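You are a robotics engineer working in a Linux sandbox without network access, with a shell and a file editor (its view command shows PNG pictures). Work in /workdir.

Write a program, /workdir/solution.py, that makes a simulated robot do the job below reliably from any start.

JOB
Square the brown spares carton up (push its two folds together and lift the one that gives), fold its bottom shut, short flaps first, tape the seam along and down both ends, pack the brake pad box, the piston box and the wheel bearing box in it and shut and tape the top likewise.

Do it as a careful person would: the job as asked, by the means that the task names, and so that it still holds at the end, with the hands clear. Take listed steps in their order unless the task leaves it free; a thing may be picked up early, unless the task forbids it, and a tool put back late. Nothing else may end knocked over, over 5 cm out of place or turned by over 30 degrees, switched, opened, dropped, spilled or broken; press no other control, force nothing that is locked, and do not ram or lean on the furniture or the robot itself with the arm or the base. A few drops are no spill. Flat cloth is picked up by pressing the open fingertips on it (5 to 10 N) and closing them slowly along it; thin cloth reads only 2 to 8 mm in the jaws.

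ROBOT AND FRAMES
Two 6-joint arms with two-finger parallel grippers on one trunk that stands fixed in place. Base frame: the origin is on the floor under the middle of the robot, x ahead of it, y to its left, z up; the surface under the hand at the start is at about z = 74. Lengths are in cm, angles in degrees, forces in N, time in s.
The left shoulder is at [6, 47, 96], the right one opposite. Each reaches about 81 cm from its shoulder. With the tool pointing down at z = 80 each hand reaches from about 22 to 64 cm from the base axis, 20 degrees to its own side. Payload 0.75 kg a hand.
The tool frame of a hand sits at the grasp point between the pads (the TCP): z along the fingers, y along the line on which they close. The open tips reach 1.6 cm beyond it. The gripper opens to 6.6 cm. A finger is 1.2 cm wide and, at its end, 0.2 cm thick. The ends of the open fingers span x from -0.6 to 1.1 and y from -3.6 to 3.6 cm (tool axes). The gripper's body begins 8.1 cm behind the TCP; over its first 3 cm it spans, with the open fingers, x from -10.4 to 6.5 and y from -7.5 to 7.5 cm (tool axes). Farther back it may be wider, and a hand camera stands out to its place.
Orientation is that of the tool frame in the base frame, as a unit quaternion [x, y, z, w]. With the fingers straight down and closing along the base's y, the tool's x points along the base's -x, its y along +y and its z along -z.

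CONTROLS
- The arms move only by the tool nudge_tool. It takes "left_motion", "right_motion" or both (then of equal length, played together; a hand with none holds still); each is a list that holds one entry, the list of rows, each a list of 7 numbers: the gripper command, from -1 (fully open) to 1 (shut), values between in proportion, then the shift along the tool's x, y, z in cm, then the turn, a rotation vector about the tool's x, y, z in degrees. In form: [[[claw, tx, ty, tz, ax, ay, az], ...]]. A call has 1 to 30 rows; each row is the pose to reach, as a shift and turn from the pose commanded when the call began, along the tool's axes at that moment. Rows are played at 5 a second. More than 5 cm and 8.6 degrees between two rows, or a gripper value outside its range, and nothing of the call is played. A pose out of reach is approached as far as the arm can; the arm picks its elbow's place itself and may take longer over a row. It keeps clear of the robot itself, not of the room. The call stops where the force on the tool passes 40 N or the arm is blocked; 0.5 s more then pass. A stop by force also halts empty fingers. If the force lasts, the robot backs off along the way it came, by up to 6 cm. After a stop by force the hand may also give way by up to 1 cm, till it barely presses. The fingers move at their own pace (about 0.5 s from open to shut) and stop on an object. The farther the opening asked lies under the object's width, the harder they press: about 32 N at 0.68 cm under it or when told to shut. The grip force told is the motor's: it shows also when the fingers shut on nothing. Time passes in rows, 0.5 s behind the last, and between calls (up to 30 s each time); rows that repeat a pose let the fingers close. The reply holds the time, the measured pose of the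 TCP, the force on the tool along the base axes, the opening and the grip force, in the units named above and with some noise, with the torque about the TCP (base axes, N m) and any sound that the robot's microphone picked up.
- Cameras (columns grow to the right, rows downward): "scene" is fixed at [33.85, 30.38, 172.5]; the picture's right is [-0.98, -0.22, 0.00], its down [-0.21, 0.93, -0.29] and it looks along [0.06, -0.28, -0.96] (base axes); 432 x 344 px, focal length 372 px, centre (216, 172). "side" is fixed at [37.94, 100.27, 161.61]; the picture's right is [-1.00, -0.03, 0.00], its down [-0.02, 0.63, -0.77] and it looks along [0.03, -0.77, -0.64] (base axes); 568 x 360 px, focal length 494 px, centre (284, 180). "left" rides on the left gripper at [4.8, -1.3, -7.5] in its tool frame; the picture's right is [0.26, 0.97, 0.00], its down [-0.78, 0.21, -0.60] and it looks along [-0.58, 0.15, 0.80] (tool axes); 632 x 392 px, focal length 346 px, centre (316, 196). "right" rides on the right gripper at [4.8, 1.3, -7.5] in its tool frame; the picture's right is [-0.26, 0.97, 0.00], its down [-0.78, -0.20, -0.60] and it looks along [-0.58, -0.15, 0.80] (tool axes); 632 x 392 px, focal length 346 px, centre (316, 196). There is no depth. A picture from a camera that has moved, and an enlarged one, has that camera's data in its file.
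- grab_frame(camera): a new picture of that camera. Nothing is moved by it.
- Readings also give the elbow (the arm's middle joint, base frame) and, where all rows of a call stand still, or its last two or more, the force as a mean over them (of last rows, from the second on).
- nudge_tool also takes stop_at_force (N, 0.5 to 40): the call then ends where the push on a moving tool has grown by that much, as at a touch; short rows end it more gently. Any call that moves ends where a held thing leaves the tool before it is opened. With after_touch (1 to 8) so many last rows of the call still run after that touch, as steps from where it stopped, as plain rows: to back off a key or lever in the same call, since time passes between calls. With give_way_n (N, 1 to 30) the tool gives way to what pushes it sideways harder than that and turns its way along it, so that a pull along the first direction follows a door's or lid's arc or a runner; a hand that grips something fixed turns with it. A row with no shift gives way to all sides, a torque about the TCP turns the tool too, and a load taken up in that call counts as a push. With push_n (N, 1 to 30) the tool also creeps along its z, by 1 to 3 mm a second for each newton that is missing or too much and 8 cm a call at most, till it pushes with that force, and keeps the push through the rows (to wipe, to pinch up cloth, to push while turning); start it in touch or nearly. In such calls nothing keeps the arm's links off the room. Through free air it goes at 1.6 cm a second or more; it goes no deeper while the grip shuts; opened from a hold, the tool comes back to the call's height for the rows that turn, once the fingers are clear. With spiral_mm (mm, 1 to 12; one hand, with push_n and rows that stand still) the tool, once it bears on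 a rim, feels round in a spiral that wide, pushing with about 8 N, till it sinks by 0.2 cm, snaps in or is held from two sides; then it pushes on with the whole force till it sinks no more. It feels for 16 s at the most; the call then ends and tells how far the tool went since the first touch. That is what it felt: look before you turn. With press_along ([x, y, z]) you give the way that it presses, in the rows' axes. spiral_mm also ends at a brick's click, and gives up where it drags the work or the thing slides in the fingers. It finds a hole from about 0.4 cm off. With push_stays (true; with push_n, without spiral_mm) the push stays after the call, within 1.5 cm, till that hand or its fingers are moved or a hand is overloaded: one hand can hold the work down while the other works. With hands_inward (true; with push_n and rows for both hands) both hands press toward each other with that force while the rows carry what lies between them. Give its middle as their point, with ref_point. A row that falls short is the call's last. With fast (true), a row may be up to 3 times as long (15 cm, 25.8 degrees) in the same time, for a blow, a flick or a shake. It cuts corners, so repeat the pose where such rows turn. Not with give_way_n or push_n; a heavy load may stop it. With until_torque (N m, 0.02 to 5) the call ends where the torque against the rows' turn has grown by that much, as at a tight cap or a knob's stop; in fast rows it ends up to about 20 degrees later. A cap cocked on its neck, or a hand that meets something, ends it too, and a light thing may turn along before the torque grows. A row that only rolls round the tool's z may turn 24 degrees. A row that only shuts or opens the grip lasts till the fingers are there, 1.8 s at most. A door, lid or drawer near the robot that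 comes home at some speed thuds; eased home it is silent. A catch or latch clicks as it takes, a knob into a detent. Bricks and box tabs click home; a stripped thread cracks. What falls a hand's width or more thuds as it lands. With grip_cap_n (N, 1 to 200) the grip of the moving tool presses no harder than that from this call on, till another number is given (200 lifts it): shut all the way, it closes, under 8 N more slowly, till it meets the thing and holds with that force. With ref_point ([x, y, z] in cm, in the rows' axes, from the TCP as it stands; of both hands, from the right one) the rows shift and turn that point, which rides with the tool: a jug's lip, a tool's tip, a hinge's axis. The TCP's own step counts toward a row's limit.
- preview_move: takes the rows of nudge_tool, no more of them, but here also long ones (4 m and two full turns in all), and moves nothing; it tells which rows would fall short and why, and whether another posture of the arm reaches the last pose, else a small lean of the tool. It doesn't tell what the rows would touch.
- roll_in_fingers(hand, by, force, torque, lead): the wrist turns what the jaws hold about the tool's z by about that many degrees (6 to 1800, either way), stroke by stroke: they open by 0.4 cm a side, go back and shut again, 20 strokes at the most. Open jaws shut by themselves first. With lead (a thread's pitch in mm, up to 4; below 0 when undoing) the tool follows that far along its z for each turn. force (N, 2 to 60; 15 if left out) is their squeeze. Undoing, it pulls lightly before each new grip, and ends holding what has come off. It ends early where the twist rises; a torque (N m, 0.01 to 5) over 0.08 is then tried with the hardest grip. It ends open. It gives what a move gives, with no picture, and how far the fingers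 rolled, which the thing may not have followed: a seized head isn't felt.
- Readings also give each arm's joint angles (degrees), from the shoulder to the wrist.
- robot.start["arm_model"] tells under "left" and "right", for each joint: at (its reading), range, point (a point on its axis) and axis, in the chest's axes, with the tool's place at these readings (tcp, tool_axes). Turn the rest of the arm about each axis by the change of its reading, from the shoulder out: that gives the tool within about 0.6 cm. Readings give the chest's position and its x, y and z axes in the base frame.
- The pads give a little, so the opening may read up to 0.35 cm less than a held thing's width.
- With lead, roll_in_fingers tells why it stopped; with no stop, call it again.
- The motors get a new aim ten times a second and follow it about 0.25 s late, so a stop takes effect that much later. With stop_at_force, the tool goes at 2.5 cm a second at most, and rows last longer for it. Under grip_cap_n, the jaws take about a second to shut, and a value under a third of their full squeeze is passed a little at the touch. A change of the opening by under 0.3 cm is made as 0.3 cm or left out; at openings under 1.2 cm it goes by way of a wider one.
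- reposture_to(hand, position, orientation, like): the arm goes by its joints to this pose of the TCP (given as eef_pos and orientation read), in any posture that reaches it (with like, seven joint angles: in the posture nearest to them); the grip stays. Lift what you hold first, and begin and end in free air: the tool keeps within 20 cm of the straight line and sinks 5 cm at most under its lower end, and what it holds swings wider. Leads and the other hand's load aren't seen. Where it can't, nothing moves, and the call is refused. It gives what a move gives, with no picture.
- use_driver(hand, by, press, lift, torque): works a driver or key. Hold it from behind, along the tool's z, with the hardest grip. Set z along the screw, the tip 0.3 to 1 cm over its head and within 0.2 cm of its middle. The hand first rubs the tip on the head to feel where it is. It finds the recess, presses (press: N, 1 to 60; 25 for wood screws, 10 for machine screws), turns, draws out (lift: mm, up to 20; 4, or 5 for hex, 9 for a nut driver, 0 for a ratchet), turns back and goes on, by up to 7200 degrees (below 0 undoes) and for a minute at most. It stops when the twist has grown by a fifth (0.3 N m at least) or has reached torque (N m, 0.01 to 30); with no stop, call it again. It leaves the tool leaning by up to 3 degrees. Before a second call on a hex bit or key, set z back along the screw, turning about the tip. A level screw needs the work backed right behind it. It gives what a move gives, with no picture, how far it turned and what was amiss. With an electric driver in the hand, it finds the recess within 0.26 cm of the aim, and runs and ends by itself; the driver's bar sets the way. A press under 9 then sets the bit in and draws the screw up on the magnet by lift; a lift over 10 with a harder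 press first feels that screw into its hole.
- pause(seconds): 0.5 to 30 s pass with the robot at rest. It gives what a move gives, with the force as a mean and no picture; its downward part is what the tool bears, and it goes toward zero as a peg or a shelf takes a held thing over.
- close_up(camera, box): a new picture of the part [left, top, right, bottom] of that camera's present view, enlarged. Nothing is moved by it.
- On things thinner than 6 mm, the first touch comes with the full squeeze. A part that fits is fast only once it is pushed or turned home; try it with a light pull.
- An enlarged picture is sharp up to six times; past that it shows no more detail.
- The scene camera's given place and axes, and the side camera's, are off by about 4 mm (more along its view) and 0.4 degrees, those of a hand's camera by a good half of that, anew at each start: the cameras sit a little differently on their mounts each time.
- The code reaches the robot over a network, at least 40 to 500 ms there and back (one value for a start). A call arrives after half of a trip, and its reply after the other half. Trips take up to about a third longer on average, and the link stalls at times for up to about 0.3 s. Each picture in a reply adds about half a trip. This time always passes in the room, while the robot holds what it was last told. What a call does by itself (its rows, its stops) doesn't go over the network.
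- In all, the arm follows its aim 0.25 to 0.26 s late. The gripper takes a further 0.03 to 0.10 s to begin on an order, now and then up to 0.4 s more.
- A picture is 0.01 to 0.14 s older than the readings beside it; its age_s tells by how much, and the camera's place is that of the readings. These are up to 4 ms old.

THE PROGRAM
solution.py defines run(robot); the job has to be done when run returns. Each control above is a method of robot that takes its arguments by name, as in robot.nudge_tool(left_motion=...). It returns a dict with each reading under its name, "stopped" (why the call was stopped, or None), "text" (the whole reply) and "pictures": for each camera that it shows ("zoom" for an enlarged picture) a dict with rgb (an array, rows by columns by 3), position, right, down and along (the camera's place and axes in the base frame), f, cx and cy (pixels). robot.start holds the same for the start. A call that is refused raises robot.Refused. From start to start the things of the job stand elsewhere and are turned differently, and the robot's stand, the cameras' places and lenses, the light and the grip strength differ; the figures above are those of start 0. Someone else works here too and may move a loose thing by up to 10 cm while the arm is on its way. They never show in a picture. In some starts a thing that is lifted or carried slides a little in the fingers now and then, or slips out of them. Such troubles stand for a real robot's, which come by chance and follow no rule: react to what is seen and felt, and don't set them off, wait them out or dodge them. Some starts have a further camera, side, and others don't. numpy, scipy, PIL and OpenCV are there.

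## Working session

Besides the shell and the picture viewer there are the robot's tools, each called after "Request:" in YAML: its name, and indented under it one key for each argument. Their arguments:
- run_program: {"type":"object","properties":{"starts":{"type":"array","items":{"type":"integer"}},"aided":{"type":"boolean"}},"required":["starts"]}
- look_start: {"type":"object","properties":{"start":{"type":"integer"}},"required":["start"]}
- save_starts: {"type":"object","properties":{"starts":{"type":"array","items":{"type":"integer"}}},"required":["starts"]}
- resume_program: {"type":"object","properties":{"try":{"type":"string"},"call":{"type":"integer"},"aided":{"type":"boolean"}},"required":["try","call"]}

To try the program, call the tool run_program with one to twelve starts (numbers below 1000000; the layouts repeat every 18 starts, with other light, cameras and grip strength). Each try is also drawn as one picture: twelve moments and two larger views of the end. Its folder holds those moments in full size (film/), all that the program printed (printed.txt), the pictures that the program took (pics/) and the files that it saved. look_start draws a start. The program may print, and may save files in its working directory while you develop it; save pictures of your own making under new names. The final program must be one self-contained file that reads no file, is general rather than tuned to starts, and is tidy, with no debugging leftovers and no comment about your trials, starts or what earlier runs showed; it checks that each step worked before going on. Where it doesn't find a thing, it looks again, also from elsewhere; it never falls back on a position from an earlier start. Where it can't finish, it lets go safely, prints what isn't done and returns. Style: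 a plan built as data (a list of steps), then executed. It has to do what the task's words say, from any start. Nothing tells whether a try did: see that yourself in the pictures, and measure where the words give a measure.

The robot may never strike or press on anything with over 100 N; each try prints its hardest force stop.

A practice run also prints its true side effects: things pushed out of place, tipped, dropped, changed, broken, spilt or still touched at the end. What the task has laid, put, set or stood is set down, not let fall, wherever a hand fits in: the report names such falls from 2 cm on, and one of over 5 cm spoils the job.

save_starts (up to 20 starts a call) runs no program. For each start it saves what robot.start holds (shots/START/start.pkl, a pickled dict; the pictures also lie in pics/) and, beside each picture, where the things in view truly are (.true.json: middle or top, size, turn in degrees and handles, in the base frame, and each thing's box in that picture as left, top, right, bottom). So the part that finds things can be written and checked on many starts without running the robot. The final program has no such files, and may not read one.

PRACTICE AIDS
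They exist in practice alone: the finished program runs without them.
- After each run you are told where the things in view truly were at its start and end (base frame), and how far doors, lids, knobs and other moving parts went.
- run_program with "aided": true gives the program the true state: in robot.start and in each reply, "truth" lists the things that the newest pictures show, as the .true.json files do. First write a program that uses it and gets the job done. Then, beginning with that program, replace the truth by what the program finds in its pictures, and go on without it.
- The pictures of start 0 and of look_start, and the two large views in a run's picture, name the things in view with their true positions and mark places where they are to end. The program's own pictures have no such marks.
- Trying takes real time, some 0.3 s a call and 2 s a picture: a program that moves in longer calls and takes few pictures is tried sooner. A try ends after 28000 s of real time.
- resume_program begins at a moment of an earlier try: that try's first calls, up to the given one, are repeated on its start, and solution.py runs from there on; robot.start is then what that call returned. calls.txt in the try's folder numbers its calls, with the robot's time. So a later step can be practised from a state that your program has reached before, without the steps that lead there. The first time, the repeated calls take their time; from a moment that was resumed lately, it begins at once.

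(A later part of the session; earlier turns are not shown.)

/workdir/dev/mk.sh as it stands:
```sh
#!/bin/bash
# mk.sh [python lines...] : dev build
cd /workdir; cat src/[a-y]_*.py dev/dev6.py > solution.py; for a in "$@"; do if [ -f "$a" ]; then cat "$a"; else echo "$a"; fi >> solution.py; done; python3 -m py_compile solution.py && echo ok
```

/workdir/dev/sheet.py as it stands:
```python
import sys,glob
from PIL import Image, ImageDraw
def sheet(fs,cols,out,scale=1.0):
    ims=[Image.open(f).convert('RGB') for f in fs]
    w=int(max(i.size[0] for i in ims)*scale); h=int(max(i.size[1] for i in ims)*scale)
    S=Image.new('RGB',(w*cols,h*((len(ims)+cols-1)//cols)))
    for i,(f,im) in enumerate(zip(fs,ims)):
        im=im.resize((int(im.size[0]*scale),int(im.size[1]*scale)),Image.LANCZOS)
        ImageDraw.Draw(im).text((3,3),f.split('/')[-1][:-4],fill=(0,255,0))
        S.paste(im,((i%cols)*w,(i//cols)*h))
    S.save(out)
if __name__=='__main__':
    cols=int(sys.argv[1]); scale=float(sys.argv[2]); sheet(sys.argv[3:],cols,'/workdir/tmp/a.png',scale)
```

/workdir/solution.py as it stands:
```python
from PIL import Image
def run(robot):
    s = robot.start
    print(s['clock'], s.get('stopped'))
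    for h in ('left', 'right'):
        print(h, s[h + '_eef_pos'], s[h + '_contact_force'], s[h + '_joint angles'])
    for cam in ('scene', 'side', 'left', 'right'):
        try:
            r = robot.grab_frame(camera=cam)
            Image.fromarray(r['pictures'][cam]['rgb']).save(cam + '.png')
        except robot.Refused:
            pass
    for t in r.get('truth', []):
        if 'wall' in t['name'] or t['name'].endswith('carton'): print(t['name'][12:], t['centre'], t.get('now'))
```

```bash
cd /workdir && python3 dev/sheet.py 2 1.1 runs/127_start110/{scene,side,left,right}.png
```

```text
(no output)
```

View /workdir/tmp/a.png

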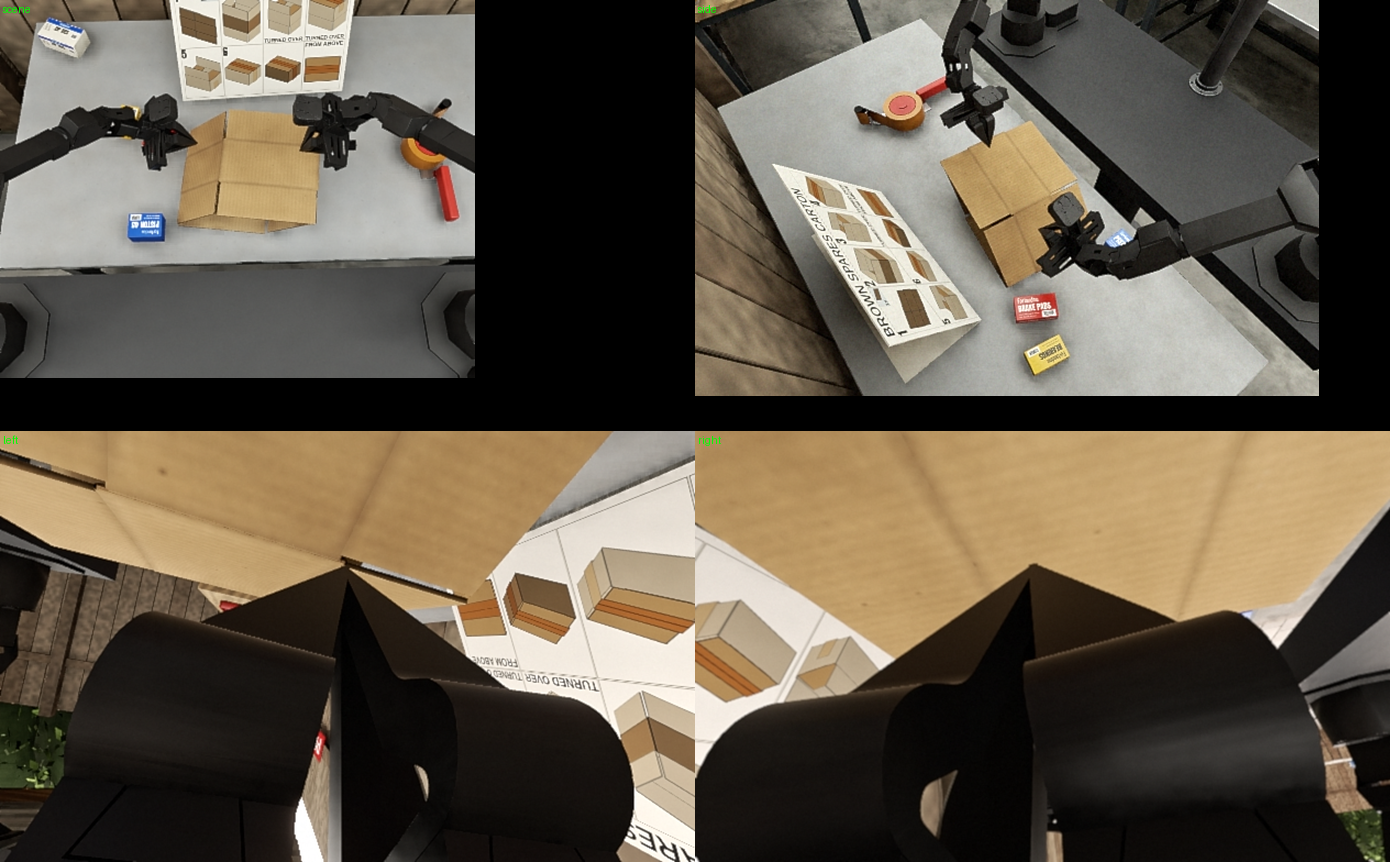

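```bash
cd /workdir && grep -h -E "\] (risen|pin|past) " runs/120_*/log.txt runs/119_*/log.txt | cut -c1-170 | head -48; ls runs/120_start40 | grep -E "^m0"
```

```text
  [277.2] risen  C(40.3 1.2 82.2) y-90 W(88) b(0 0 0 0) t(0 0 0 0) |l e(0.0 -0.0 0.2) F(0 1 3) |r e(0.7 -0.5 0.4) F(-3 -7 4)
  [279.2] pin  C(40.3 1.6 82.2) y-90 W(91) b(0 0 0 0) t(0 0 0 0) |l e(0.1 -0.1 0.3) F(-3 7 8) |r e(0.6 -0.3 0.2) F(-2 -5 15)
  [288.7] past  C(40.2 -1.2 88.9) y-89 W(134) b(0 0 0 0) t(0 0 0 0) |l e(-0.5 -0.2 -0.6) F(1 0 -5) |r e(0.6 -0.3 0.1) F(0 -2 13)
  [271.7] risen  C(39.8 -2.8 82.2) y-90 W(88) b(0 0 0 0) t(0 0 0 0) |l e(0.2 0.1 0.2) F(1 0 6) |r e(0.5 -0.4 0.3) F(-5 -7 6)
  [274.1] pin  C(39.8 -2.2 82.2) y-90 W(93) b(0 0 0 0) t(0 0 0 0) |l e(0.1 -0.1 0.3) F(-1 6 9) |r e(0.2 -0.0 0.2) F(-3 -3 16)
  [284.3] past  C(39.8 -5.0 88.8) y-90 W(135) b(0 0 0 0) t(0 0 0 0) |l e(-0.3 -0.1 -0.8) F(1 1 -4) |r e(0.2 -0.0 0.0) F(-1 -2 14)
  [277.3] risen  C(40.4 -1.9 82.2) y-88 W(88) b(0 0 0 0) t(0 0 0 0) |l e(-0.2 0.1 0.1) F(-2 3 9) |r e(0.4 -0.1 0.4) F(-4 -4 2)
  [279.5] pin  C(40.4 -1.7 82.2) y-88 W(90) b(0 0 0 0) t(0 0 0 0) |l e(-0.0 -0.1 0.3) F(2 1 2) |r e(0.6 -0.5 0.2) F(-1 -3 15)
  [289.7] past  C(40.4 -4.6 88.9) y-88 W(133) b(0 0 0 0) t(0 0 0 0) |l e(-0.5 -0.1 -0.6) F(0 0 -4) |r e(0.6 -0.3 0.1) F(1 -2 14)
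  [276.9] risen  C(40.1 -2.5 82.2) y-91 W(88) b(0 0 0 0) t(0 0 0 0) |l e(0.3 -0.0 0.5) F(-2 5 12) |r e(0.4 -0.3 0.4) F(-4 -7 5)
  [278.9] pin  C(40.1 -2.0 82.2) y-91 W(92) b(0 0 0 0) t(0 0 0 0) |l e(0.2 -0.1 0.6) F(-2 6 10) |r e(0.2 0.0 0.3) F(-5 -4 17)
  [288.7] past  C(40.1 -4.8 88.8) y-91 W(134) b(0 0 0 0) t(0 0 0 0) |l e(-0.3 -0.0 -0.6) F(0 3 -2) |r e(0.2 0.1 0.1) F(-2 -2 15)
  [289.0] risen  C(41.3 -3.0 82.2) y-89 W(88) b(0 0 0 0) t(0 0 0 0) |l e(-0.2 -0.1 -0.0) F(-1 3 10) |r e(0.5 -0.4 0.1) F(-4 -6 2)
  [291.4] pin  C(41.3 -2.8 82.2) y-89 W(90) b(0 0 0 0) t(0 0 0 0) |l e(0.1 -0.1 0.2) F(2 2 2) |r e(0.6 -0.5 -0.0) F(-1 -3 13)
  [301.7] past  C(41.1 -5.6 88.9) y-89 W(133) b(0 0 0 0) t(0 0 0 0) |l e(-0.6 -0.2 -0.7) F(1 0 -4) |r e(0.5 -0.4 -0.2) F(-1 -3 10)
  [216.6] risen  C(40.3 -2.2 82.2) y-91 W(88) b(0 0 0 0) t(0 0 0 0) |l e(0.2 0.0 0.1) F(0 2 3) |r e(0.6 -0.7 0.5) F(-5 -8 6)
  [218.6] pin  C(40.3 -1.5 82.2) y-91 W(93) b(0 0 0 0) t(0 0 0 0) |l e(0.0 -0.1 0.2) F(0 3 4) |r e(0.4 -0.1 0.4) F(-3 -4 16)
  [228.3] past  C(40.2 -4.4 88.8) y-91 W(135) b(0 0 0 0) t(0 0 0 0) |l e(-0.3 -0.0 -0.9) F(0 1 -5) |r e(0.4 -0.1 0.2) F(-1 -4 15)
  [300.3] risen  C(41.2 -2.5 82.2) y-91 W(88) b(0 0 0 0) t(0 0 0 0) |l e(0.0 -0.1 0.1) F(-1 2 4) |r e(0.5 -0.5 0.2) F(-4 -7 2)
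  [302.5] pin  C(41.3 -2.1 82.2) y-91 W(91) b(0 0 0 0) t(0 0 0 0) |l e(0.0 -0.2 0.2) F(0 4 3) |r e(0.4 -0.3 0.1) F(-2 -4 16)
  [312.7] past  C(41.1 -5.0 88.9) y-91 W(135) b(0 0 0 0) t(0 0 0 0) |l e(-0.5 -0.3 -0.7) F(1 1 -4) |r e(0.3 -0.2 -0.1) F(0 -2 13)
  [321.3] risen  C(41.0 -2.7 82.2) y-89 W(88) b(0 0 0 0) t(0 0 0 0) |l e(0.3 -0.2 0.4) F(-2 3 7) |r e(0.7 -0.5 0.6) F(-5 -8 7)
  [323.3] pin  C(41.0 -2.1 82.2) y-89 W(93) b(0 0 0 0) t(0 0 0 0) |l e(0.2 -0.1 0.6) F(-3 7 9) |r e(0.3 0.0 0.4) F(-2 -4 16)
  [333.2] past  C(41.0 -5.0 88.8) y-89 W(135) b(0 0 0 0) t(0 0 0 0) |l e(-0.2 -0.0 -0.6) F(1 1 -5) |r e(0.3 0.2 0.2) F(-1 -3 15)
  [283.1] risen  C(40.8 -2.5 82.2) y-91 W(87) b(0 0 0 0) t(0 0 0 0) |l e(0.2 0.1 -0.0) F(0 3 3) |r e(0.5 -0.5 0.2) F(-5 -6 0)
  [285.0] pin  C(40.8 -1.9 82.2) y-90 W(93) b(0 0 0 0) t(0 0 0 0) |l e(0.0 -0.1 0.1) F(1 3 2) |r e(0.1 -0.0 0.1) F(-4 -3 13)
  [294.9] past  C(40.8 -4.8 88.9) y-90 W(135) b(0 0 0 0) t(0 0 0 0) |l e(-0.5 -0.2 -0.9) F(0 2 -5) |r e(0.1 -0.0 -0.2) F(-2 -3 12)
  [249.7] risen  C(41.8 -2.3 82.2) y-95 W(88) b(0 0 0 0) t(0 0 0 0) |l e(0.5 0.0 0.5) F(-2 4 10) |r e(0.4 -0.2 0.4) F(-5 -6 2)
  [251.4] pin  C(41.9 -1.8 82.2) y-95 W(93) b(0 0 0 0) t(0 0 0 0) |l e(0.1 -0.1 0.7) F(-2 5 10) |r e(-0.1 0.2 0.2) F(-4 -4 15)
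  [261.0] past  C(41.7 -4.5 88.8) y-95 W(135) b(0 0 0 0) t(0 0 0 0) |l e(-0.1 0.0 -0.5) F(2 1 -4) |r e(-0.0 0.2 0.1) F(-2 -2 13)
  [287.7] risen  C(40.1 1.8 82.2) y-90 W(88) b(0 0 0 0) t(0 0 0 0) |l e(0.2 -0.0 0.4) F(1 1 8) |r e(0.3 -0.2 0.2) F(-3 -6 2)
  [290.2] pin  C(40.1 2.2 82.2) y-90 W(92) b(0 0 0 0) t(0 0 0 0) |l e(0.1 -0.0 0.5) F(-2 9 14) |r e(0.1 0.0 0.1) F(-3 -3 16)
  [300.8] past  C(40.1 -0.6 88.8) y-90 W(134) b(0 0 0 0) t(0 0 0 0) |l e(-0.3 -0.0 -0.7) F(1 2 -3) |r e(0.1 0.1 -0.1) F(-1 -2 13)
  [261.5] risen  C(40.3 1.4 82.2) y-88 W(88) b(0 0 0 0) t(0 0 0 0) |l e(0.3 -0.0 0.3) F(-2 2 7) |r e(0.5 -0.5 0.4) F(-3 -5 3)
  [263.5] pin  C(40.3 1.9 82.2) y-89 W(92) b(0 0 0 0) t(0 0 0 0) |l e(0.1 -0.2 0.4) F(-1 6 7) |r e(0.2 -0.0 0.3) F(-3 -4 15)
  [273.5] past  C(40.4 -0.8 88.9) y-88 W(135) b(0 0 0 0) t(0 0 0 0) |l e(-0.3 -0.3 -0.6) F(0 2 -4) |r e(0.2 -0.0 0.1) F(-1 -2 14)
  [291.7] risen  C(40.2 -3.2 82.2) y-89 W(88) b(0 0 0 0) t(0 0 0 0) |l e(-0.1 -0.1 0.1) F(-2 3 5) |r e(0.7 -0.6 0.3) F(-7 -10 6)
  [293.7] pin  C(40.1 -2.9 82.2) y-89 W(91) b(0 0 0 0) t(0 0 0 0) |l e(0.0 -0.0 0.3) F(0 6 6) |r e(0.7 -0.5 0.1) F(0 -3 15)
  [303.7] past  C(40.1 -5.7 88.8) y-89 W(133) b(0 0 0 0) t(0 0 0 0) |l e(-0.3 -0.0 -0.8) F(1 1 -4) |r e(0.6 -0.4 -0.0) F(1 -2 15)
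  [370.7] risen  C(40.9 -2.9 82.2) y-89 W(89) b(0 0 0 0) t(0 0 0 0) |l e(0.1 -0.3 -0.1) F(1 0 2) |r e(0.3 -0.3 0.1) F(-4 -4 2)
  [372.6] pin  C(41.0 -2.8 82.2) y-90 W(92) b(0 0 0 0) t(0 0 0 0) |l e(0.4 -0.2 0.1) F(0 4 0) |r e(0.3 -0.3 -0.1) F(-3 -5 14)
  [382.4] past  C(40.9 -5.7 89.0) y-89 W(134) b(0 0 0 0) t(0 0 0 0) |l e(-0.4 -0.3 -0.6) F(1 1 -5) |r e(0.3 -0.2 -0.3) F(-1 -2 11)
  [247.0] risen  C(41.0 -3.0 82.2) y-91 W(88) b(0 0 0 0) t(0 0 0 0) |l e(0.0 -0.1 0.1) F(0 2 3) |r e(0.9 -0.8 0.6) F(-5 -9 8)
  [249.3] pin  C(41.0 -2.6 82.2) y-91 W(91) b(0 0 0 0) t(0 0 0 0) |l e(0.1 -0.1 0.3) F(0 5 6) |r e(0.8 -0.6 0.4) F(-1 -4 18)
  [259.7] past  C(40.9 -5.4 88.9) y-91 W(134) b(0 0 0 0) t(0 0 0 0) |l e(-0.4 -0.3 -0.7) F(0 1 -4) |r e(0.8 -0.4 0.3) F(0 -3 17)
  [248.8] risen  C(41.0 -2.6 82.2) y-93 W(88) b(0 0 0 0) t(0 0 0 0) |l e(0.2 0.1 0.0) F(0 2 4) |r e(0.5 -0.5 0.2) F(-2 -8 3)
  [250.7] pin  C(41.0 -2.0 82.2) y-93 W(93) b(0 0 0 0) t(0 0 0 0) |l e(0.2 -0.1 0.2) F(0 4 5) |r e(0.2 0.1 0.1) F(-2 -3 13)
  [260.5] past  C(40.9 -4.8 88.8) y-93 W(135) b(0 0 0 0) t(0 0 0 0) |l e(-0.3 -0.1 -0.8) F(-2 3 -5) |r e(0.2 -0.0 -0.1) F(-2 -4 15)
m01push.png
m02give.png
m03mid.png
m04risen.png
m05pin.png
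m06past.png
m07shorts20.png
m08shorts.png
m09astride.png
```

Request:
resume_program:
  try: "121_start110"
  call: 124

```text
start 110: the program ran to its end; ended at 267 s after 4 calls; force stops 0; side effects: spares carton right is still touched; spares carton left is still touched; picture: runs/128_start110/film.png
truly, at the start (base frame, cm): brake pad box middle [51.9, 9.3, 75.5], turned -140.0 degrees; brown spares carton inside top [28.6, -6.9, 81.8], turned -85.0 degrees; piston box middle [36.2, 22.0, 76.6], turned -92.0 degrees; wheel bearing box middle [57.3, 26.5, 75.4], turned -11.0 degrees; brown spares carton left bottom flap middle [24.4, -4.3, 74.8], turned to 0.0 degrees (shut 90.0, open 0.0); brown spares carton left wall middle [32.8, -3.6, 74.8], turned to 2.0 degrees (shut 90.0, open 0.0); brown spares carton front bottom flap middle [24.2, -7.3, 74.2], turned to 0.0 degrees (shut 90.0, open 0.0); brown spares carton left top flap middle [41.3, -2.8, 74.8], turned to 0.0 degrees (shut 90.0, open 0.0); brown spares carton back bottom flap middle [25.6, -22.3, 75.1], turned to 0.0 degrees (shut 90.0, open 0.0); brown spares carton back wall middle [34.4, -21.5, 75.1], turned to 178.0 degrees (shut 90.0, open 0.0); brown spares carton front top flap middle [41.9, -5.8, 74.2], turned to 0.0 degrees (shut 90.0, open 0.0); brown spares carton back top flap middle [43.3, -20.7, 75.1], turned to 0.0 degrees (shut 90.0, open 0.0)
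truly, at the end (base frame, cm): brown spares carton middle [40.0, -2.4, 74.2], turned -91.0 degrees; brake pad box middle [53.1, 17.8, 75.5], turned 149.0 degrees; piston box middle [29.1, 20.0, 76.6], turned 90.0 degrees; wheel bearing box middle [57.3, 26.5, 75.4], turned -11.0 degrees; brown spares carton left wall middle [40.1, 8.6, 81.9], turned to 92.6 degrees (shut 90.0, open 0.0); brown spares carton right wall middle [39.8, -12.8, 81.9], turned to 92.6 degrees (shut 90.0, open 0.0); brown spares carton left top flap middle [48.6, 8.5, 81.9], turned to 0.0 degrees (shut 90.0, open 0.0); brown spares carton left bottom flap middle [31.6, 8.7, 81.9], turned to 0.4 degrees (shut 90.0, open 0.0); brown spares carton back wall middle [40.0, -1.7, 89.5], turned to 87.4 degrees (shut 90.0, open 0.0); brown spares carton right top flap middle [48.3, -12.9, 81.8], turned to -0.0 degrees (shut 90.0, open 0.0); brown spares carton right bottom flap middle [31.3, -12.6, 81.8], turned to -0.0 degrees (shut 90.0, open 0.0); brown spares carton back top flap middle [48.9, -1.9, 89.5], turned to 0.0 degrees (shut 90.0, open 0.0); brown spares carton back bottom flap middle [31.1, -1.6, 89.5], turned to 0.0 degrees (shut 90.0, open 0.0); brown spares carton front top flap middle [48.8, -2.6, 74.2], turned to 0.0 degrees (shut 90.0, open 0.0); brown spares carton front bottom flap middle [31.1, -2.3, 74.2], turned to 0.0 degrees (shut 90.0, open 0.0); leaflet middle [74.4, -7.9, 87.3], turned -87.0 degrees
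truly, parts that move: brown spares carton left bottom flap turns from 90 (shut) to 0 (open) degrees: 0 at the start, 0 to 0.4 on the way, 0.4 at the end; brown spares carton left wall turns from 90 (shut) to 0 (open) degrees: 2 at the start, 2 to 92.6 on the way, 92.6 at the end; brown spares carton front bottom flap turns from 90 (shut) to 0 (open) degrees: 0 at the start, 0 to 0 on the way, 0 at the end; brown spares carton left top flap turns from 90 (shut) to 0 (open) degrees: 0 at the start, 0 to 0 on the way, 0 at the end; brown spares carton back bottom flap turns from 90 (shut) to 0 (open) degrees: 0 at the start, 0 to 0 on the way, 0 at the end; brown spares carton back wall turns from 90 (shut) to 0 (open) degrees: 178 at the start, 87.4 to 178 on the way, 87.4 at the end; brown spares carton front top flap turns from 90 (shut) to 0 (open) degrees: 0 at the start, 0 to 0 on the way, 0 at the end; brown spares carton back top flap turns from 90 (shut) to 0 (open) degrees: 0 at the start, 0 to 0 on the way, 0 at the end
265.8 None
left [42.61, 10.53, 76.81] [0.1, 3.9, 5.3] [28.9, 44.4, 0.0, 104.5, 98.4, 46.2, -141.4]
right [40.17, -13.57, 90.35] [-3.0, -3.1, 15.9] [34.5, 19.9, 0.0, 98.6, 32.2, 50.6, -71.1]
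```

Request:
resume_program:
  try: "121_start110"
  call: 163

```text
start 110: the program ran to its end; ended at 367 s after 4 calls; force stops 0; side effects: spares carton left is still touched; spares carton right is still touched; picture: runs/129_start110/film.png
truly, at the start (base frame, cm): brake pad box middle [51.9, 9.3, 75.5], turned -140.0 degrees; brown spares carton inside top [28.6, -6.9, 81.8], turned -85.0 degrees; piston box middle [36.2, 22.0, 76.6], turned -92.0 degrees; wheel bearing box middle [57.3, 26.5, 75.4], turned -11.0 degrees; brown spares carton left bottom flap middle [24.4, -4.3, 74.8], turned to 0.0 degrees (shut 90.0, open 0.0); brown spares carton left wall middle [32.8, -3.6, 74.8], turned to 2.0 degrees (shut 90.0, open 0.0); brown spares carton front bottom flap middle [24.2, -7.3, 74.2], turned to 0.0 degrees (shut 90.0, open 0.0); brown spares carton left top flap middle [41.3, -2.8, 74.8], turned to 0.0 degrees (shut 90.0, open 0.0); brown spares carton back bottom flap middle [25.6, -22.3, 75.1], turned to 0.0 degrees (shut 90.0, open 0.0); brown spares carton back wall middle [34.4, -21.5, 75.1], turned to 178.0 degrees (shut 90.0, open 0.0); brown spares carton front top flap middle [41.9, -5.8, 74.2], turned to 0.0 degrees (shut 90.0, open 0.0); brown spares carton back top flap middle [43.3, -20.7, 75.1], turned to 0.0 degrees (shut 90.0, open 0.0)
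truly, at the end (base frame, cm): brown spares carton middle [39.7, -2.6, 74.3], turned -90.0 degrees; brake pad box middle [53.1, 17.8, 75.5], turned 149.0 degrees; brown spares carton inside top [35.3, -2.7, 82.0], turned -90.0 degrees; piston box middle [29.1, 20.0, 76.6], turned 90.0 degrees; wheel bearing box middle [57.3, 26.5, 75.4], turned -11.0 degrees; brown spares carton left wall middle [39.7, 2.1, 79.3], turned to 38.3 degrees (shut 90.0, open 0.0); brown spares carton right wall middle [39.8, -19.1, 78.8], turned to 38.3 degrees (shut 90.0, open 0.0); brown spares carton left top flap middle [48.2, 2.1, 79.3], turned to -0.0 degrees (shut 90.0, open 0.0); brown spares carton back wall middle [39.8, -14.4, 83.8], turned to 141.7 degrees (shut 90.0, open 0.0); brown spares carton left bottom flap middle [31.2, 2.1, 79.3], turned to 0.3 degrees (shut 90.0, open 0.0); brown spares carton right top flap middle [48.3, -19.1, 78.8], turned to -0.0 degrees (shut 90.0, open 0.0); brown spares carton right bottom flap middle [31.3, -19.1, 78.8], turned to -0.0 degrees (shut 90.0, open 0.0); brown spares carton back top flap middle [48.6, -14.4, 83.8], turned to 0.0 degrees (shut 90.0, open 0.0); brown spares carton front top flap middle [48.6, -2.6, 74.3], turned to 0.3 degrees (shut 90.0, open 0.0); brown spares carton back bottom flap middle [30.9, -14.5, 83.8], turned to 0.0 degrees (shut 90.0, open 0.0); brown spares carton front bottom flap middle [30.8, -2.6, 74.3], turned to 0.0 degrees (shut 90.0, open 0.0)
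truly, parts that move: brown spares carton left bottom flap turns from 90 (shut) to 0 (open) degrees: 0 at the start, 0 to 0.4 on the way, 0.3 at the end; brown spares carton left wall turns from 90 (shut) to 0 (open) degrees: 2 at the start, 2 to 92.5 on the way, 38.3 at the end; brown spares carton front bottom flap turns from 90 (shut) to 0 (open) degrees: 0 at the start, 0 to 0.3 on the way, 0 at the end; brown spares carton left top flap turns from 90 (shut) to 0 (open) degrees: 0 at the start, 0 to 0 on the way, -0 at the end; brown spares carton back bottom flap turns from 90 (shut) to 0 (open) degrees: 0 at the start, 0 to 0 on the way, 0 at the end; brown spares carton back wall turns from 90 (shut) to 0 (open) degrees: 178 at the start, 87.5 to 178 on the way, 141.7 at the end; brown spares carton front top flap turns from 90 (shut) to 0 (open) degrees: 0 at the start, 0 to 1.1 on the way, 0.3 at the end; brown spares carton back top flap turns from 90 (shut) to 0 (open) degrees: 0 at the start, 0 to 0 on the way, 0 at the end
365.4 None
left [40.62, 9.29, 76.53] [3.4, 2.4, -3.4] [38.6, 39.8, 0.0, 95.2, 43.1, 35.2, -83.2]
right [39.55, -25.75, 82.94] [0.5, -6.8, 1.0] [18.5, 19.3, 0.0, 118.1, 44.3, 43.0, -102.3]
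```

```bash
cd /workdir && python3 dev/sheet.py 2 1 runs/12[89]_start110/{side,right}.png
```

```text
(no output)
```

View /workdir/tmp/a.png

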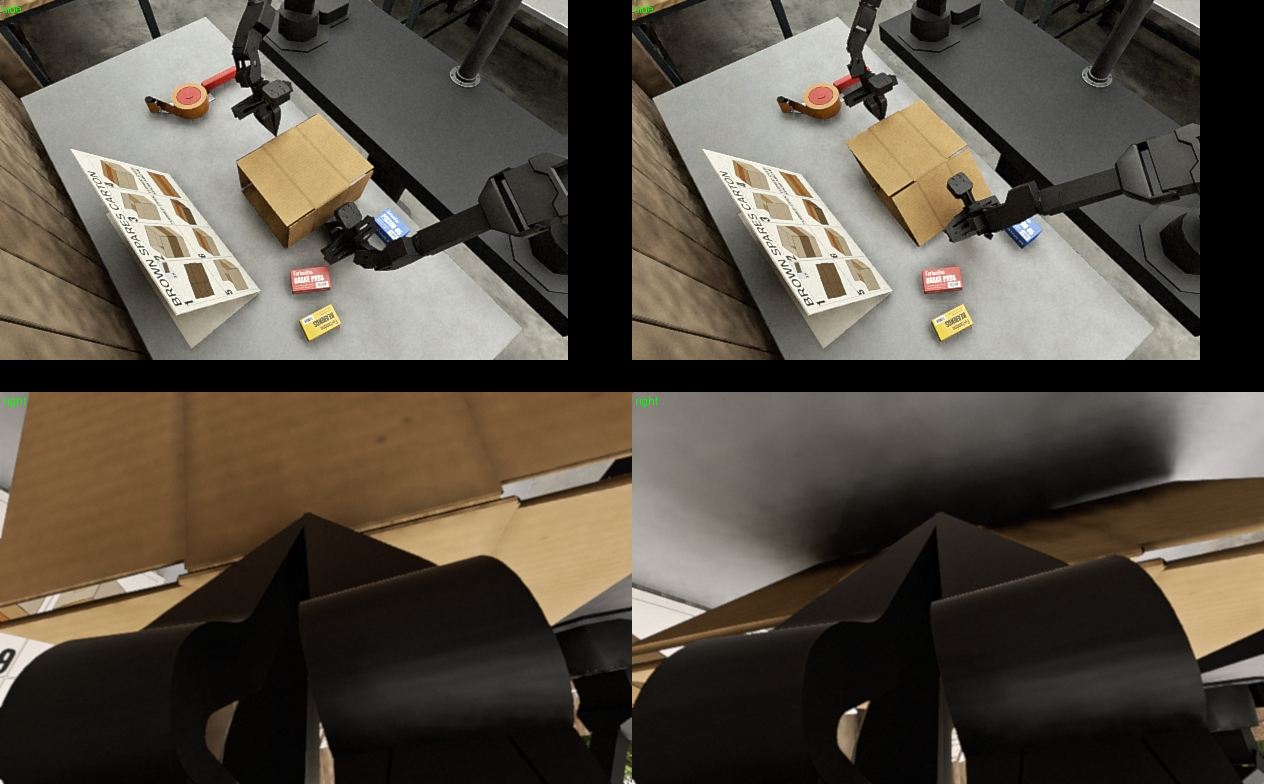

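Request:
resume_program:
  try: "121_start110"
  call: 125

```text
start 110: the program ran to its end; ended at 275 s after 4 calls; force stops 0; side effects: spares carton right is still touched; spares carton left is still touched; picture: runs/130_start110/film.png
truly, at the start (base frame, cm): brake pad box middle [51.9, 9.3, 75.5], turned -140.0 degrees; brown spares carton inside top [28.6, -6.9, 81.8], turned -85.0 degrees; piston box middle [36.2, 22.0, 76.6], turned -92.0 degrees; wheel bearing box middle [57.3, 26.5, 75.4], turned -11.0 degrees; brown spares carton left bottom flap middle [24.4, -4.3, 74.8], turned to 0.0 degrees (shut 90.0, open 0.0); brown spares carton left wall middle [32.8, -3.6, 74.8], turned to 2.0 degrees (shut 90.0, open 0.0); brown spares carton front bottom flap middle [24.2, -7.3, 74.2], turned to 0.0 degrees (shut 90.0, open 0.0); brown spares carton left top flap middle [41.3, -2.8, 74.8], turned to 0.0 degrees (shut 90.0, open 0.0); brown spares carton back bottom flap middle [25.6, -22.3, 75.1], turned to 0.0 degrees (shut 90.0, open 0.0); brown spares carton back wall middle [34.4, -21.5, 75.1], turned to 178.0 degrees (shut 90.0, open 0.0); brown spares carton front top flap middle [41.9, -5.8, 74.2], turned to 0.0 degrees (shut 90.0, open 0.0); brown spares carton back top flap middle [43.3, -20.7, 75.1], turned to 0.0 degrees (shut 90.0, open 0.0)
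truly, at the end (base frame, cm): brown spares carton middle [40.8, -2.7, 74.2], turned -93.0 degrees; brake pad box middle [53.1, 17.8, 75.5], turned 149.0 degrees; piston box middle [29.1, 20.0, 76.6], turned 90.0 degrees; wheel bearing box middle [57.3, 26.5, 75.4], turned -11.0 degrees; brown spares carton left wall middle [41.3, 7.9, 81.9], turned to 89.9 degrees (shut 90.0, open 0.0); brown spares carton left top flap middle [49.8, 7.6, 81.8], turned to 0.0 degrees (shut 90.0, open 0.0); brown spares carton right wall middle [40.4, -13.4, 81.9], turned to 89.9 degrees (shut 90.0, open 0.0); brown spares carton back wall middle [40.9, -2.7, 89.6], turned to 90.1 degrees (shut 90.0, open 0.0); brown spares carton right top flap middle [48.8, -13.8, 81.8], turned to -0.0 degrees (shut 90.0, open 0.0); brown spares carton left bottom flap middle [32.8, 8.3, 82.0], turned to 0.4 degrees (shut 90.0, open 0.0); brown spares carton right bottom flap middle [31.9, -13.0, 82.0], turned to -0.0 degrees (shut 90.0, open 0.0); brown spares carton back top flap middle [49.8, -3.1, 89.5], turned to 0.0 degrees (shut 90.0, open 0.0); brown spares carton back bottom flap middle [32.0, -2.3, 89.7], turned to 0.0 degrees (shut 90.0, open 0.0); brown spares carton front top flap middle [49.6, -3.1, 74.2], turned to 0.6 degrees (shut 90.0, open 0.0); brown spares carton front bottom flap middle [31.9, -2.3, 74.3], turned to 0.0 degrees (shut 90.0, open 0.0); leaflet middle [74.4, -7.9, 87.3], turned -87.0 degrees
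truly, parts that move: brown spares carton left bottom flap turns from 90 (shut) to 0 (open) degrees: 0 at the start, 0 to 0.4 on the way, 0.4 at the end; brown spares carton left wall turns from 90 (shut) to 0 (open) degrees: 2 at the start, 2 to 92.5 on the way, 89.9 at the end; brown spares carton front bottom flap turns from 90 (shut) to 0 (open) degrees: 0 at the start, 0 to 0 on the way, 0 at the end; brown spares carton left top flap turns from 90 (shut) to 0 (open) degrees: 0 at the start, 0 to 0 on the way, 0 at the end; brown spares carton back bottom flap turns from 90 (shut) to 0 (open) degrees: 0 at the start, 0 to 0 on the way, 0 at the end; brown spares carton back wall turns from 90 (shut) to 0 (open) degrees: 178 at the start, 87.5 to 178 on the way, 90.1 at the end; brown spares carton front top flap turns from 90 (shut) to 0 (open) degrees: 0 at the start, 0 to 0.6 on the way, 0.6 at the end; brown spares carton back top flap turns from 90 (shut) to 0 (open) degrees: 0 at the start, 0 to 0 on the way, 0 at the end
273.2 None
left [45.2, 10.16, 87.96] [0.6, 18.4, -3.7] [28.6, 29.9, 0.0, 101.3, 80.5, 43.4, -113.3]
right [40.73, -14.46, 90.38] [-7.6, -14.2, 24.4] [33.3, 19.8, 0.0, 98.5, 31.5, 51.3, -70.4]
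```

```bash
cd /workdir && python3 dev/sheet.py 2 1 runs/130_start110/{side,scene,left}.png runs/128_start110/left.png runs/126_start110/left.png runs/125_start110/left.png
```

```text
(no output)
```

View /workdir/tmp/a.png

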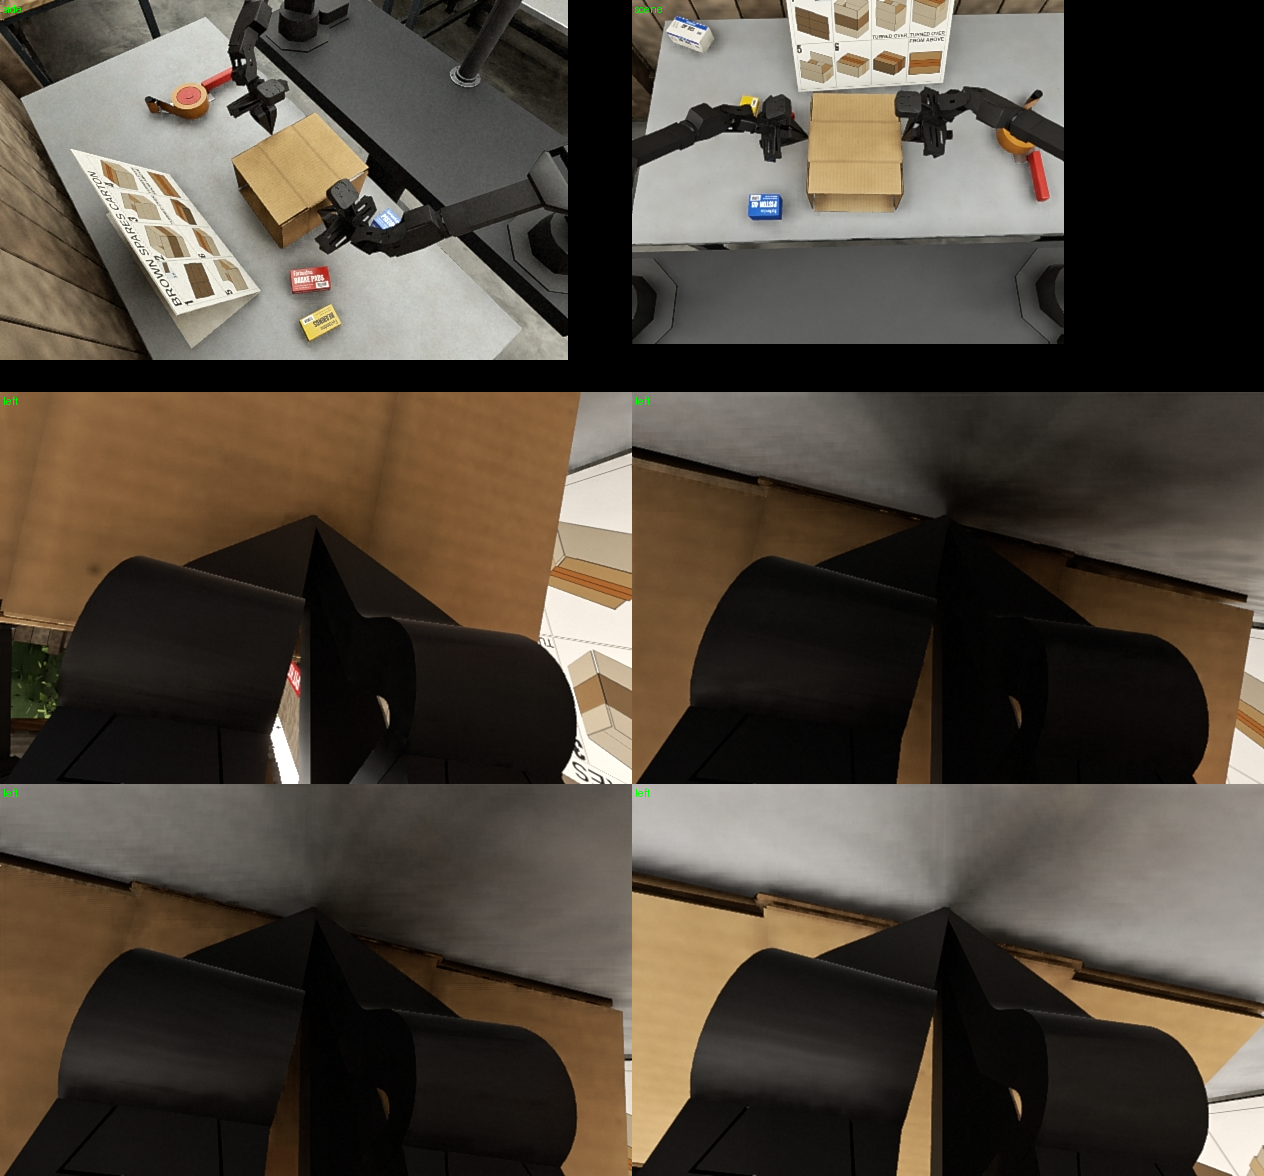

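```bash
cd /workdir && bash dev/mk.sh "UNTIL=4" "TRIES=2"
```

```text
ok
```

Request:
run_program:
  starts: [110,111,107]
  aided: true

```text
start 110: the program ran to its end; ended at 344 s after 161 calls; force stops 0; side effects: none; picture: runs/131_start110/film.png
truly, at the start (base frame, cm): brake pad box middle [51.9, 9.3, 75.5], turned -140.0 degrees; brown spares carton inside top [28.6, -6.9, 81.8], turned -85.0 degrees; piston box middle [36.2, 22.0, 76.6], turned -92.0 degrees; wheel bearing box middle [57.3, 26.5, 75.4], turned -11.0 degrees; brown spares carton left bottom flap middle [24.4, -4.3, 74.8], turned to 0.0 degrees (shut 90.0, open 0.0); brown spares carton left wall middle [32.8, -3.6, 74.8], turned to 2.0 degrees (shut 90.0, open 0.0); brown spares carton front bottom flap middle [24.2, -7.3, 74.2], turned to 0.0 degrees (shut 90.0, open 0.0); brown spares carton left top flap middle [41.3, -2.8, 74.8], turned to 0.0 degrees (shut 90.0, open 0.0); brown spares carton back bottom flap middle [25.6, -22.3, 75.1], turned to 0.0 degrees (shut 90.0, open 0.0); brown spares carton back wall middle [34.4, -21.5, 75.1], turned to 178.0 degrees (shut 90.0, open 0.0); brown spares carton front top flap middle [41.9, -5.8, 74.2], turned to 0.0 degrees (shut 90.0, open 0.0); brown spares carton back top flap middle [43.3, -20.7, 75.1], turned to 0.0 degrees (shut 90.0, open 0.0)
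truly, at the end (base frame, cm): brown spares carton middle [32.3, 0.6, 86.6], turned -90.0 degrees; brake pad box middle [53.0, 17.8, 75.5], turned 149.0 degrees; brown spares carton inside top [39.9, 0.6, 91.1], turned -90.0 degrees; piston box middle [27.1, 19.1, 76.6], turned -121.0 degrees; wheel bearing box middle [57.3, 26.5, 75.4], turned -11.0 degrees; brown spares carton right bottom flap middle [39.9, -10.6, 95.1], turned to -0.0 degrees (shut 90.0, open 0.0); brown spares carton left bottom flap middle [39.9, 10.7, 95.1], turned to 0.4 degrees (shut 90.0, open 0.0); brown spares carton front bottom flap middle [32.3, 0.6, 95.5], turned to 0.0 degrees (shut 90.0, open 0.0); brown spares carton back bottom flap middle [47.6, -0.5, 95.5], turned to 0.0 degrees (shut 90.0, open 0.0); brown spares carton right wall middle [39.9, -10.7, 86.6], turned to 85.4 degrees (shut 90.0, open 0.0); brown spares carton left wall middle [39.9, 10.7, 86.6], turned to 85.4 degrees (shut 90.0, open 0.0); brown spares carton back wall middle [47.6, -0.5, 86.6], turned to 94.6 degrees (shut 90.0, open 0.0); brown spares carton right top flap middle [39.9, -10.6, 78.2], turned to -0.0 degrees (shut 90.0, open 0.0); brown spares carton left top flap middle [39.9, 10.7, 78.2], turned to 0.0 degrees (shut 90.0, open 0.0); brown spares carton front top flap middle [32.3, 0.6, 77.8], turned to 0.3 degrees (shut 90.0, open 0.0)
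truly, parts that move: brown spares carton left bottom flap turns from 90 (shut) to 0 (open) degrees: 0 at the start, 0 to 0.4 on the way, 0.4 at the end; brown spares carton left wall turns from 90 (shut) to 0 (open) degrees: 2 at the start, 2 to 135 on the way, 85.4 at the end; brown spares carton front bottom flap turns from 90 (shut) to 0 (open) degrees: 0 at the start, 0 to 0 on the way, 0 at the end; brown spares carton left top flap turns from 90 (shut) to 0 (open) degrees: 0 at the start, 0 to 0 on the way, 0 at the end; brown spares carton back bottom flap turns from 90 (shut) to 0 (open) degrees: 0 at the start, 0 to 0 on the way, 0 at the end; brown spares carton back wall turns from 90 (shut) to 0 (open) degrees: 178 at the start, 45 to 178 on the way, 94.6 at the end; brown spares carton front top flap turns from 90 (shut) to 0 (open) degrees: 0 at the start, 0 to 0.3 on the way, 0.3 at the end; brown spares carton back top flap turns from 90 (shut) to 0 (open) degrees: 0 at the start, 0 to 0 on the way, 0 at the end
reached step 4 of 13

start 111: the program ran to its end; ended at 305 s after 140 calls; force stops 0; side effects: none; picture: runs/131_start111/film.png
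truly, at the start (base frame, cm): brake pad box middle [31.1, 6.3, 75.5], turned -100.0 degrees; brown spares carton inside top [34.6, -11.5, 81.8], turned -85.0 degrees; piston box middle [51.5, 17.2, 76.6], turned 5.0 degrees; wheel bearing box middle [51.8, 4.7, 75.4], turned -7.0 degrees; brown spares carton back wall middle [40.4, -26.0, 75.1], turned to 178.0 degrees (shut 90.0, open 0.0); brown spares carton back bottom flap middle [31.5, -26.8, 75.1], turned to 0.0 degrees (shut 90.0, open 0.0); brown spares carton right bottom flap middle [32.2, -29.8, 74.4], turned to -0.0 degrees (shut 90.0, open 0.0); brown spares carton right wall middle [40.7, -29.0, 74.4], turned to 2.0 degrees (shut 90.0, open 0.0); brown spares carton front bottom flap middle [30.2, -11.9, 74.2], turned to 0.0 degrees (shut 90.0, open 0.0); brown spares carton back top flap middle [49.2, -25.2, 75.1], turned to 0.0 degrees (shut 90.0, open 0.0); brown spares carton left bottom flap middle [30.3, -8.8, 74.8], turned to 0.0 degrees (shut 90.0, open 0.0); brown spares carton left wall middle [38.8, -8.1, 74.8], turned to 2.0 degrees (shut 90.0, open 0.0); brown spares carton right top flap middle [49.1, -28.2, 74.4], turned to -0.0 degrees (shut 90.0, open 0.0); brown spares carton front top flap middle [47.9, -10.3, 74.2], turned to 0.0 degrees (shut 90.0, open 0.0); brown spares carton left top flap middle [47.2, -7.3, 74.8], turned to 0.0 degrees (shut 90.0, open 0.0)
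truly, at the end (base frame, cm): brake pad box middle [33.1, 31.8, 75.5], turned -120.0 degrees; brown spares carton inside top [34.6, -11.5, 81.8], turned -85.0 degrees; piston box middle [51.4, 17.8, 76.6], turned -89.0 degrees; wheel bearing box middle [51.9, 4.2, 75.4], turned -7.0 degrees; brown spares carton left top flap middle [47.2, -7.3, 74.8], turned to 0.0 degrees (shut 90.0, open 0.0); brown spares carton front top flap middle [47.9, -10.3, 74.2], turned to 0.0 degrees (shut 90.0, open 0.0); brown spares carton left wall middle [38.8, -8.1, 74.8], turned to 2.0 degrees (shut 90.0, open 0.0); brown spares carton left bottom flap middle [30.3, -8.8, 74.8], turned to 0.0 degrees (shut 90.0, open 0.0); brown spares carton front bottom flap middle [30.2, -11.9, 74.2], turned to 0.0 degrees (shut 90.0, open 0.0); brown spares carton back top flap middle [49.2, -25.2, 75.1], turned to 0.0 degrees (shut 90.0, open 0.0); brown spares carton back bottom flap middle [31.5, -26.8, 75.1], turned to 0.0 degrees (shut 90.0, open 0.0); brown spares carton back wall middle [40.4, -26.0, 75.1], turned to 178.0 degrees (shut 90.0, open 0.0); brown spares carton right bottom flap middle [32.2, -29.8, 74.4], turned to -0.0 degrees (shut 90.0, open 0.0); brown spares carton right wall middle [40.7, -29.0, 74.4], turned to 2.0 degrees (shut 90.0, open 0.0); brown spares carton right top flap middle [49.1, -28.2, 74.4], turned to -0.0 degrees (shut 90.0, open 0.0); leaflet middle [78.1, -15.9, 87.3], turned -77.0 degrees
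truly, parts that move: brown spares carton back wall turns from 90 (shut) to 0 (open) degrees: 178 at the start, 178 to 178 on the way, 178 at the end; brown spares carton back bottom flap turns from 90 (shut) to 0 (open) degrees: 0 at the start, 0 to 0 on the way, 0 at the end; brown spares carton right bottom flap turns from 90 (shut) to 0 (open) degrees: -0 at the start, -0 to -0 on the way, -0 at the end; brown spares carton right wall turns from 90 (shut) to 0 (open) degrees: 2 at the start, 2 to 2 on the way, 2 at the end; brown spares carton front bottom flap turns from 90 (shut) to 0 (open) degrees: 0 at the start, 0 to 0 on the way, 0 at the end; brown spares carton back top flap turns from 90 (shut) to 0 (open) degrees: 0 at the start, 0 to 0 on the way, 0 at the end; brown spares carton left bottom flap turns from 90 (shut) to 0 (open) degrees: 0 at the start, 0 to 0 on the way, 0 at the end; brown spares carton left wall turns from 90 (shut) to 0 (open) degrees: 2 at the start, 2 to 2 on the way, 2 at the end
reached step 2 of 13

start 107: the program ran to its end; ended at 368 s after 178 calls; force stops 0; side effects: none; picture: runs/131_start107/film.png
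truly, at the start (base frame, cm): brown spares carton middle [46.5, -11.1, 74.2], turned -84.0 degrees; brake pad box middle [30.4, 4.0, 75.5], turned 178.0 degrees; brown spares carton inside top [42.0, -11.5, 81.8], turned -84.0 degrees; piston box middle [33.1, 23.8, 76.6], turned -157.0 degrees; wheel bearing box middle [46.4, 8.3, 75.4], turned 114.0 degrees; brown spares carton back bottom flap middle [39.1, -26.9, 75.1], turned to 0.0 degrees (shut 90.0, open 0.0); brown spares carton right bottom flap middle [39.7, -29.8, 74.4], turned to -0.0 degrees (shut 90.0, open 0.0); brown spares carton back wall middle [47.9, -26.0, 75.1], turned to 178.0 degrees (shut 90.0, open 0.0); brown spares carton right wall middle [48.2, -29.0, 74.4], turned to 2.0 degrees (shut 90.0, open 0.0); brown spares carton front bottom flap middle [37.6, -11.9, 74.2], turned to 0.0 degrees (shut 90.0, open 0.0); brown spares carton left bottom flap middle [37.7, -8.9, 74.8], turned to 0.0 degrees (shut 90.0, open 0.0); brown spares carton back top flap middle [56.7, -25.2, 75.1], turned to 0.0 degrees (shut 90.0, open 0.0); brown spares carton left wall middle [46.2, -8.1, 74.8], turned to 2.0 degrees (shut 90.0, open 0.0); brown spares carton right top flap middle [56.6, -28.2, 74.4], turned to -0.0 degrees (shut 90.0, open 0.0); brown spares carton front top flap middle [55.3, -10.2, 74.2], turned to 0.0 degrees (shut 90.0, open 0.0); brown spares carton left top flap middle [54.6, -7.3, 74.8], turned to 0.0 degrees (shut 90.0, open 0.0)
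truly, at the end (base frame, cm): brown spares carton middle [33.0, 0.8, 86.6], turned -91.0 degrees; brake pad box middle [34.2, 32.0, 75.5], turned -120.0 degrees; brown spares carton inside top [40.6, 0.7, 91.1], turned -91.0 degrees; piston box middle [28.3, 19.9, 76.6], turned -120.0 degrees; wheel bearing box middle [52.2, 17.7, 75.4], turned 120.0 degrees; brown spares carton right bottom flap middle [40.5, -10.4, 95.1], turned to 0.0 degrees (shut 90.0, open 0.0); brown spares carton left bottom flap middle [40.8, 10.9, 95.1], turned to -0.0 degrees (shut 90.0, open 0.0); brown spares carton front bottom flap middle [33.0, 0.8, 95.5], turned to 0.2 degrees (shut 90.0, open 0.0); brown spares carton back bottom flap middle [48.3, -0.3, 95.5], turned to 0.0 degrees (shut 90.0, open 0.0); brown spares carton right wall middle [40.5, -10.4, 86.6], turned to 86.4 degrees (shut 90.0, open 0.0); brown spares carton left wall middle [40.8, 10.9, 86.6], turned to 86.4 degrees (shut 90.0, open 0.0); brown spares carton back wall middle [48.3, -0.3, 86.6], turned to 93.6 degrees (shut 90.0, open 0.0); brown spares carton right top flap middle [40.5, -10.4, 78.2], turned to -0.0 degrees (shut 90.0, open 0.0); brown spares carton left top flap middle [40.8, 10.9, 78.2], turned to 0.0 degrees (shut 90.0, open 0.0); brown spares carton front top flap middle [33.0, 0.8, 77.8], turned to 0.1 degrees (shut 90.0, open 0.0)
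truly, parts that move: brown spares carton back bottom flap turns from 90 (shut) to 0 (open) degrees: 0 at the start, 0 to 0 on the way, 0 at the end; brown spares carton right bottom flap turns from 90 (shut) to 0 (open) degrees: -0 at the start, -0 to -0 on the way, 0 at the end; brown spares carton back wall turns from 90 (shut) to 0 (open) degrees: 178 at the start, 46.8 to 178 on the way, 93.6 at the end; brown spares carton right wall turns from 90 (shut) to 0 (open) degrees: 2 at the start, 2 to 133.2 on the way, 86.4 at the end; brown spares carton front bottom flap turns from 90 (shut) to 0 (open) degrees: 0 at the start, 0 to 0.2 on the way, 0.2 at the end; brown spares carton left bottom flap turns from 90 (shut) to 0 (open) degrees: 0 at the start, 0 to 0 on the way, -0 at the end; brown spares carton back top flap turns from 90 (shut) to 0 (open) degrees: 0 at the start, 0 to 0 on the way, 0 at the end; brown spares carton left wall turns from 90 (shut) to 0 (open) degrees: 2 at the start, 2 to 133.2 on the way, 86.4 at the end
reached step 4 of 13
```

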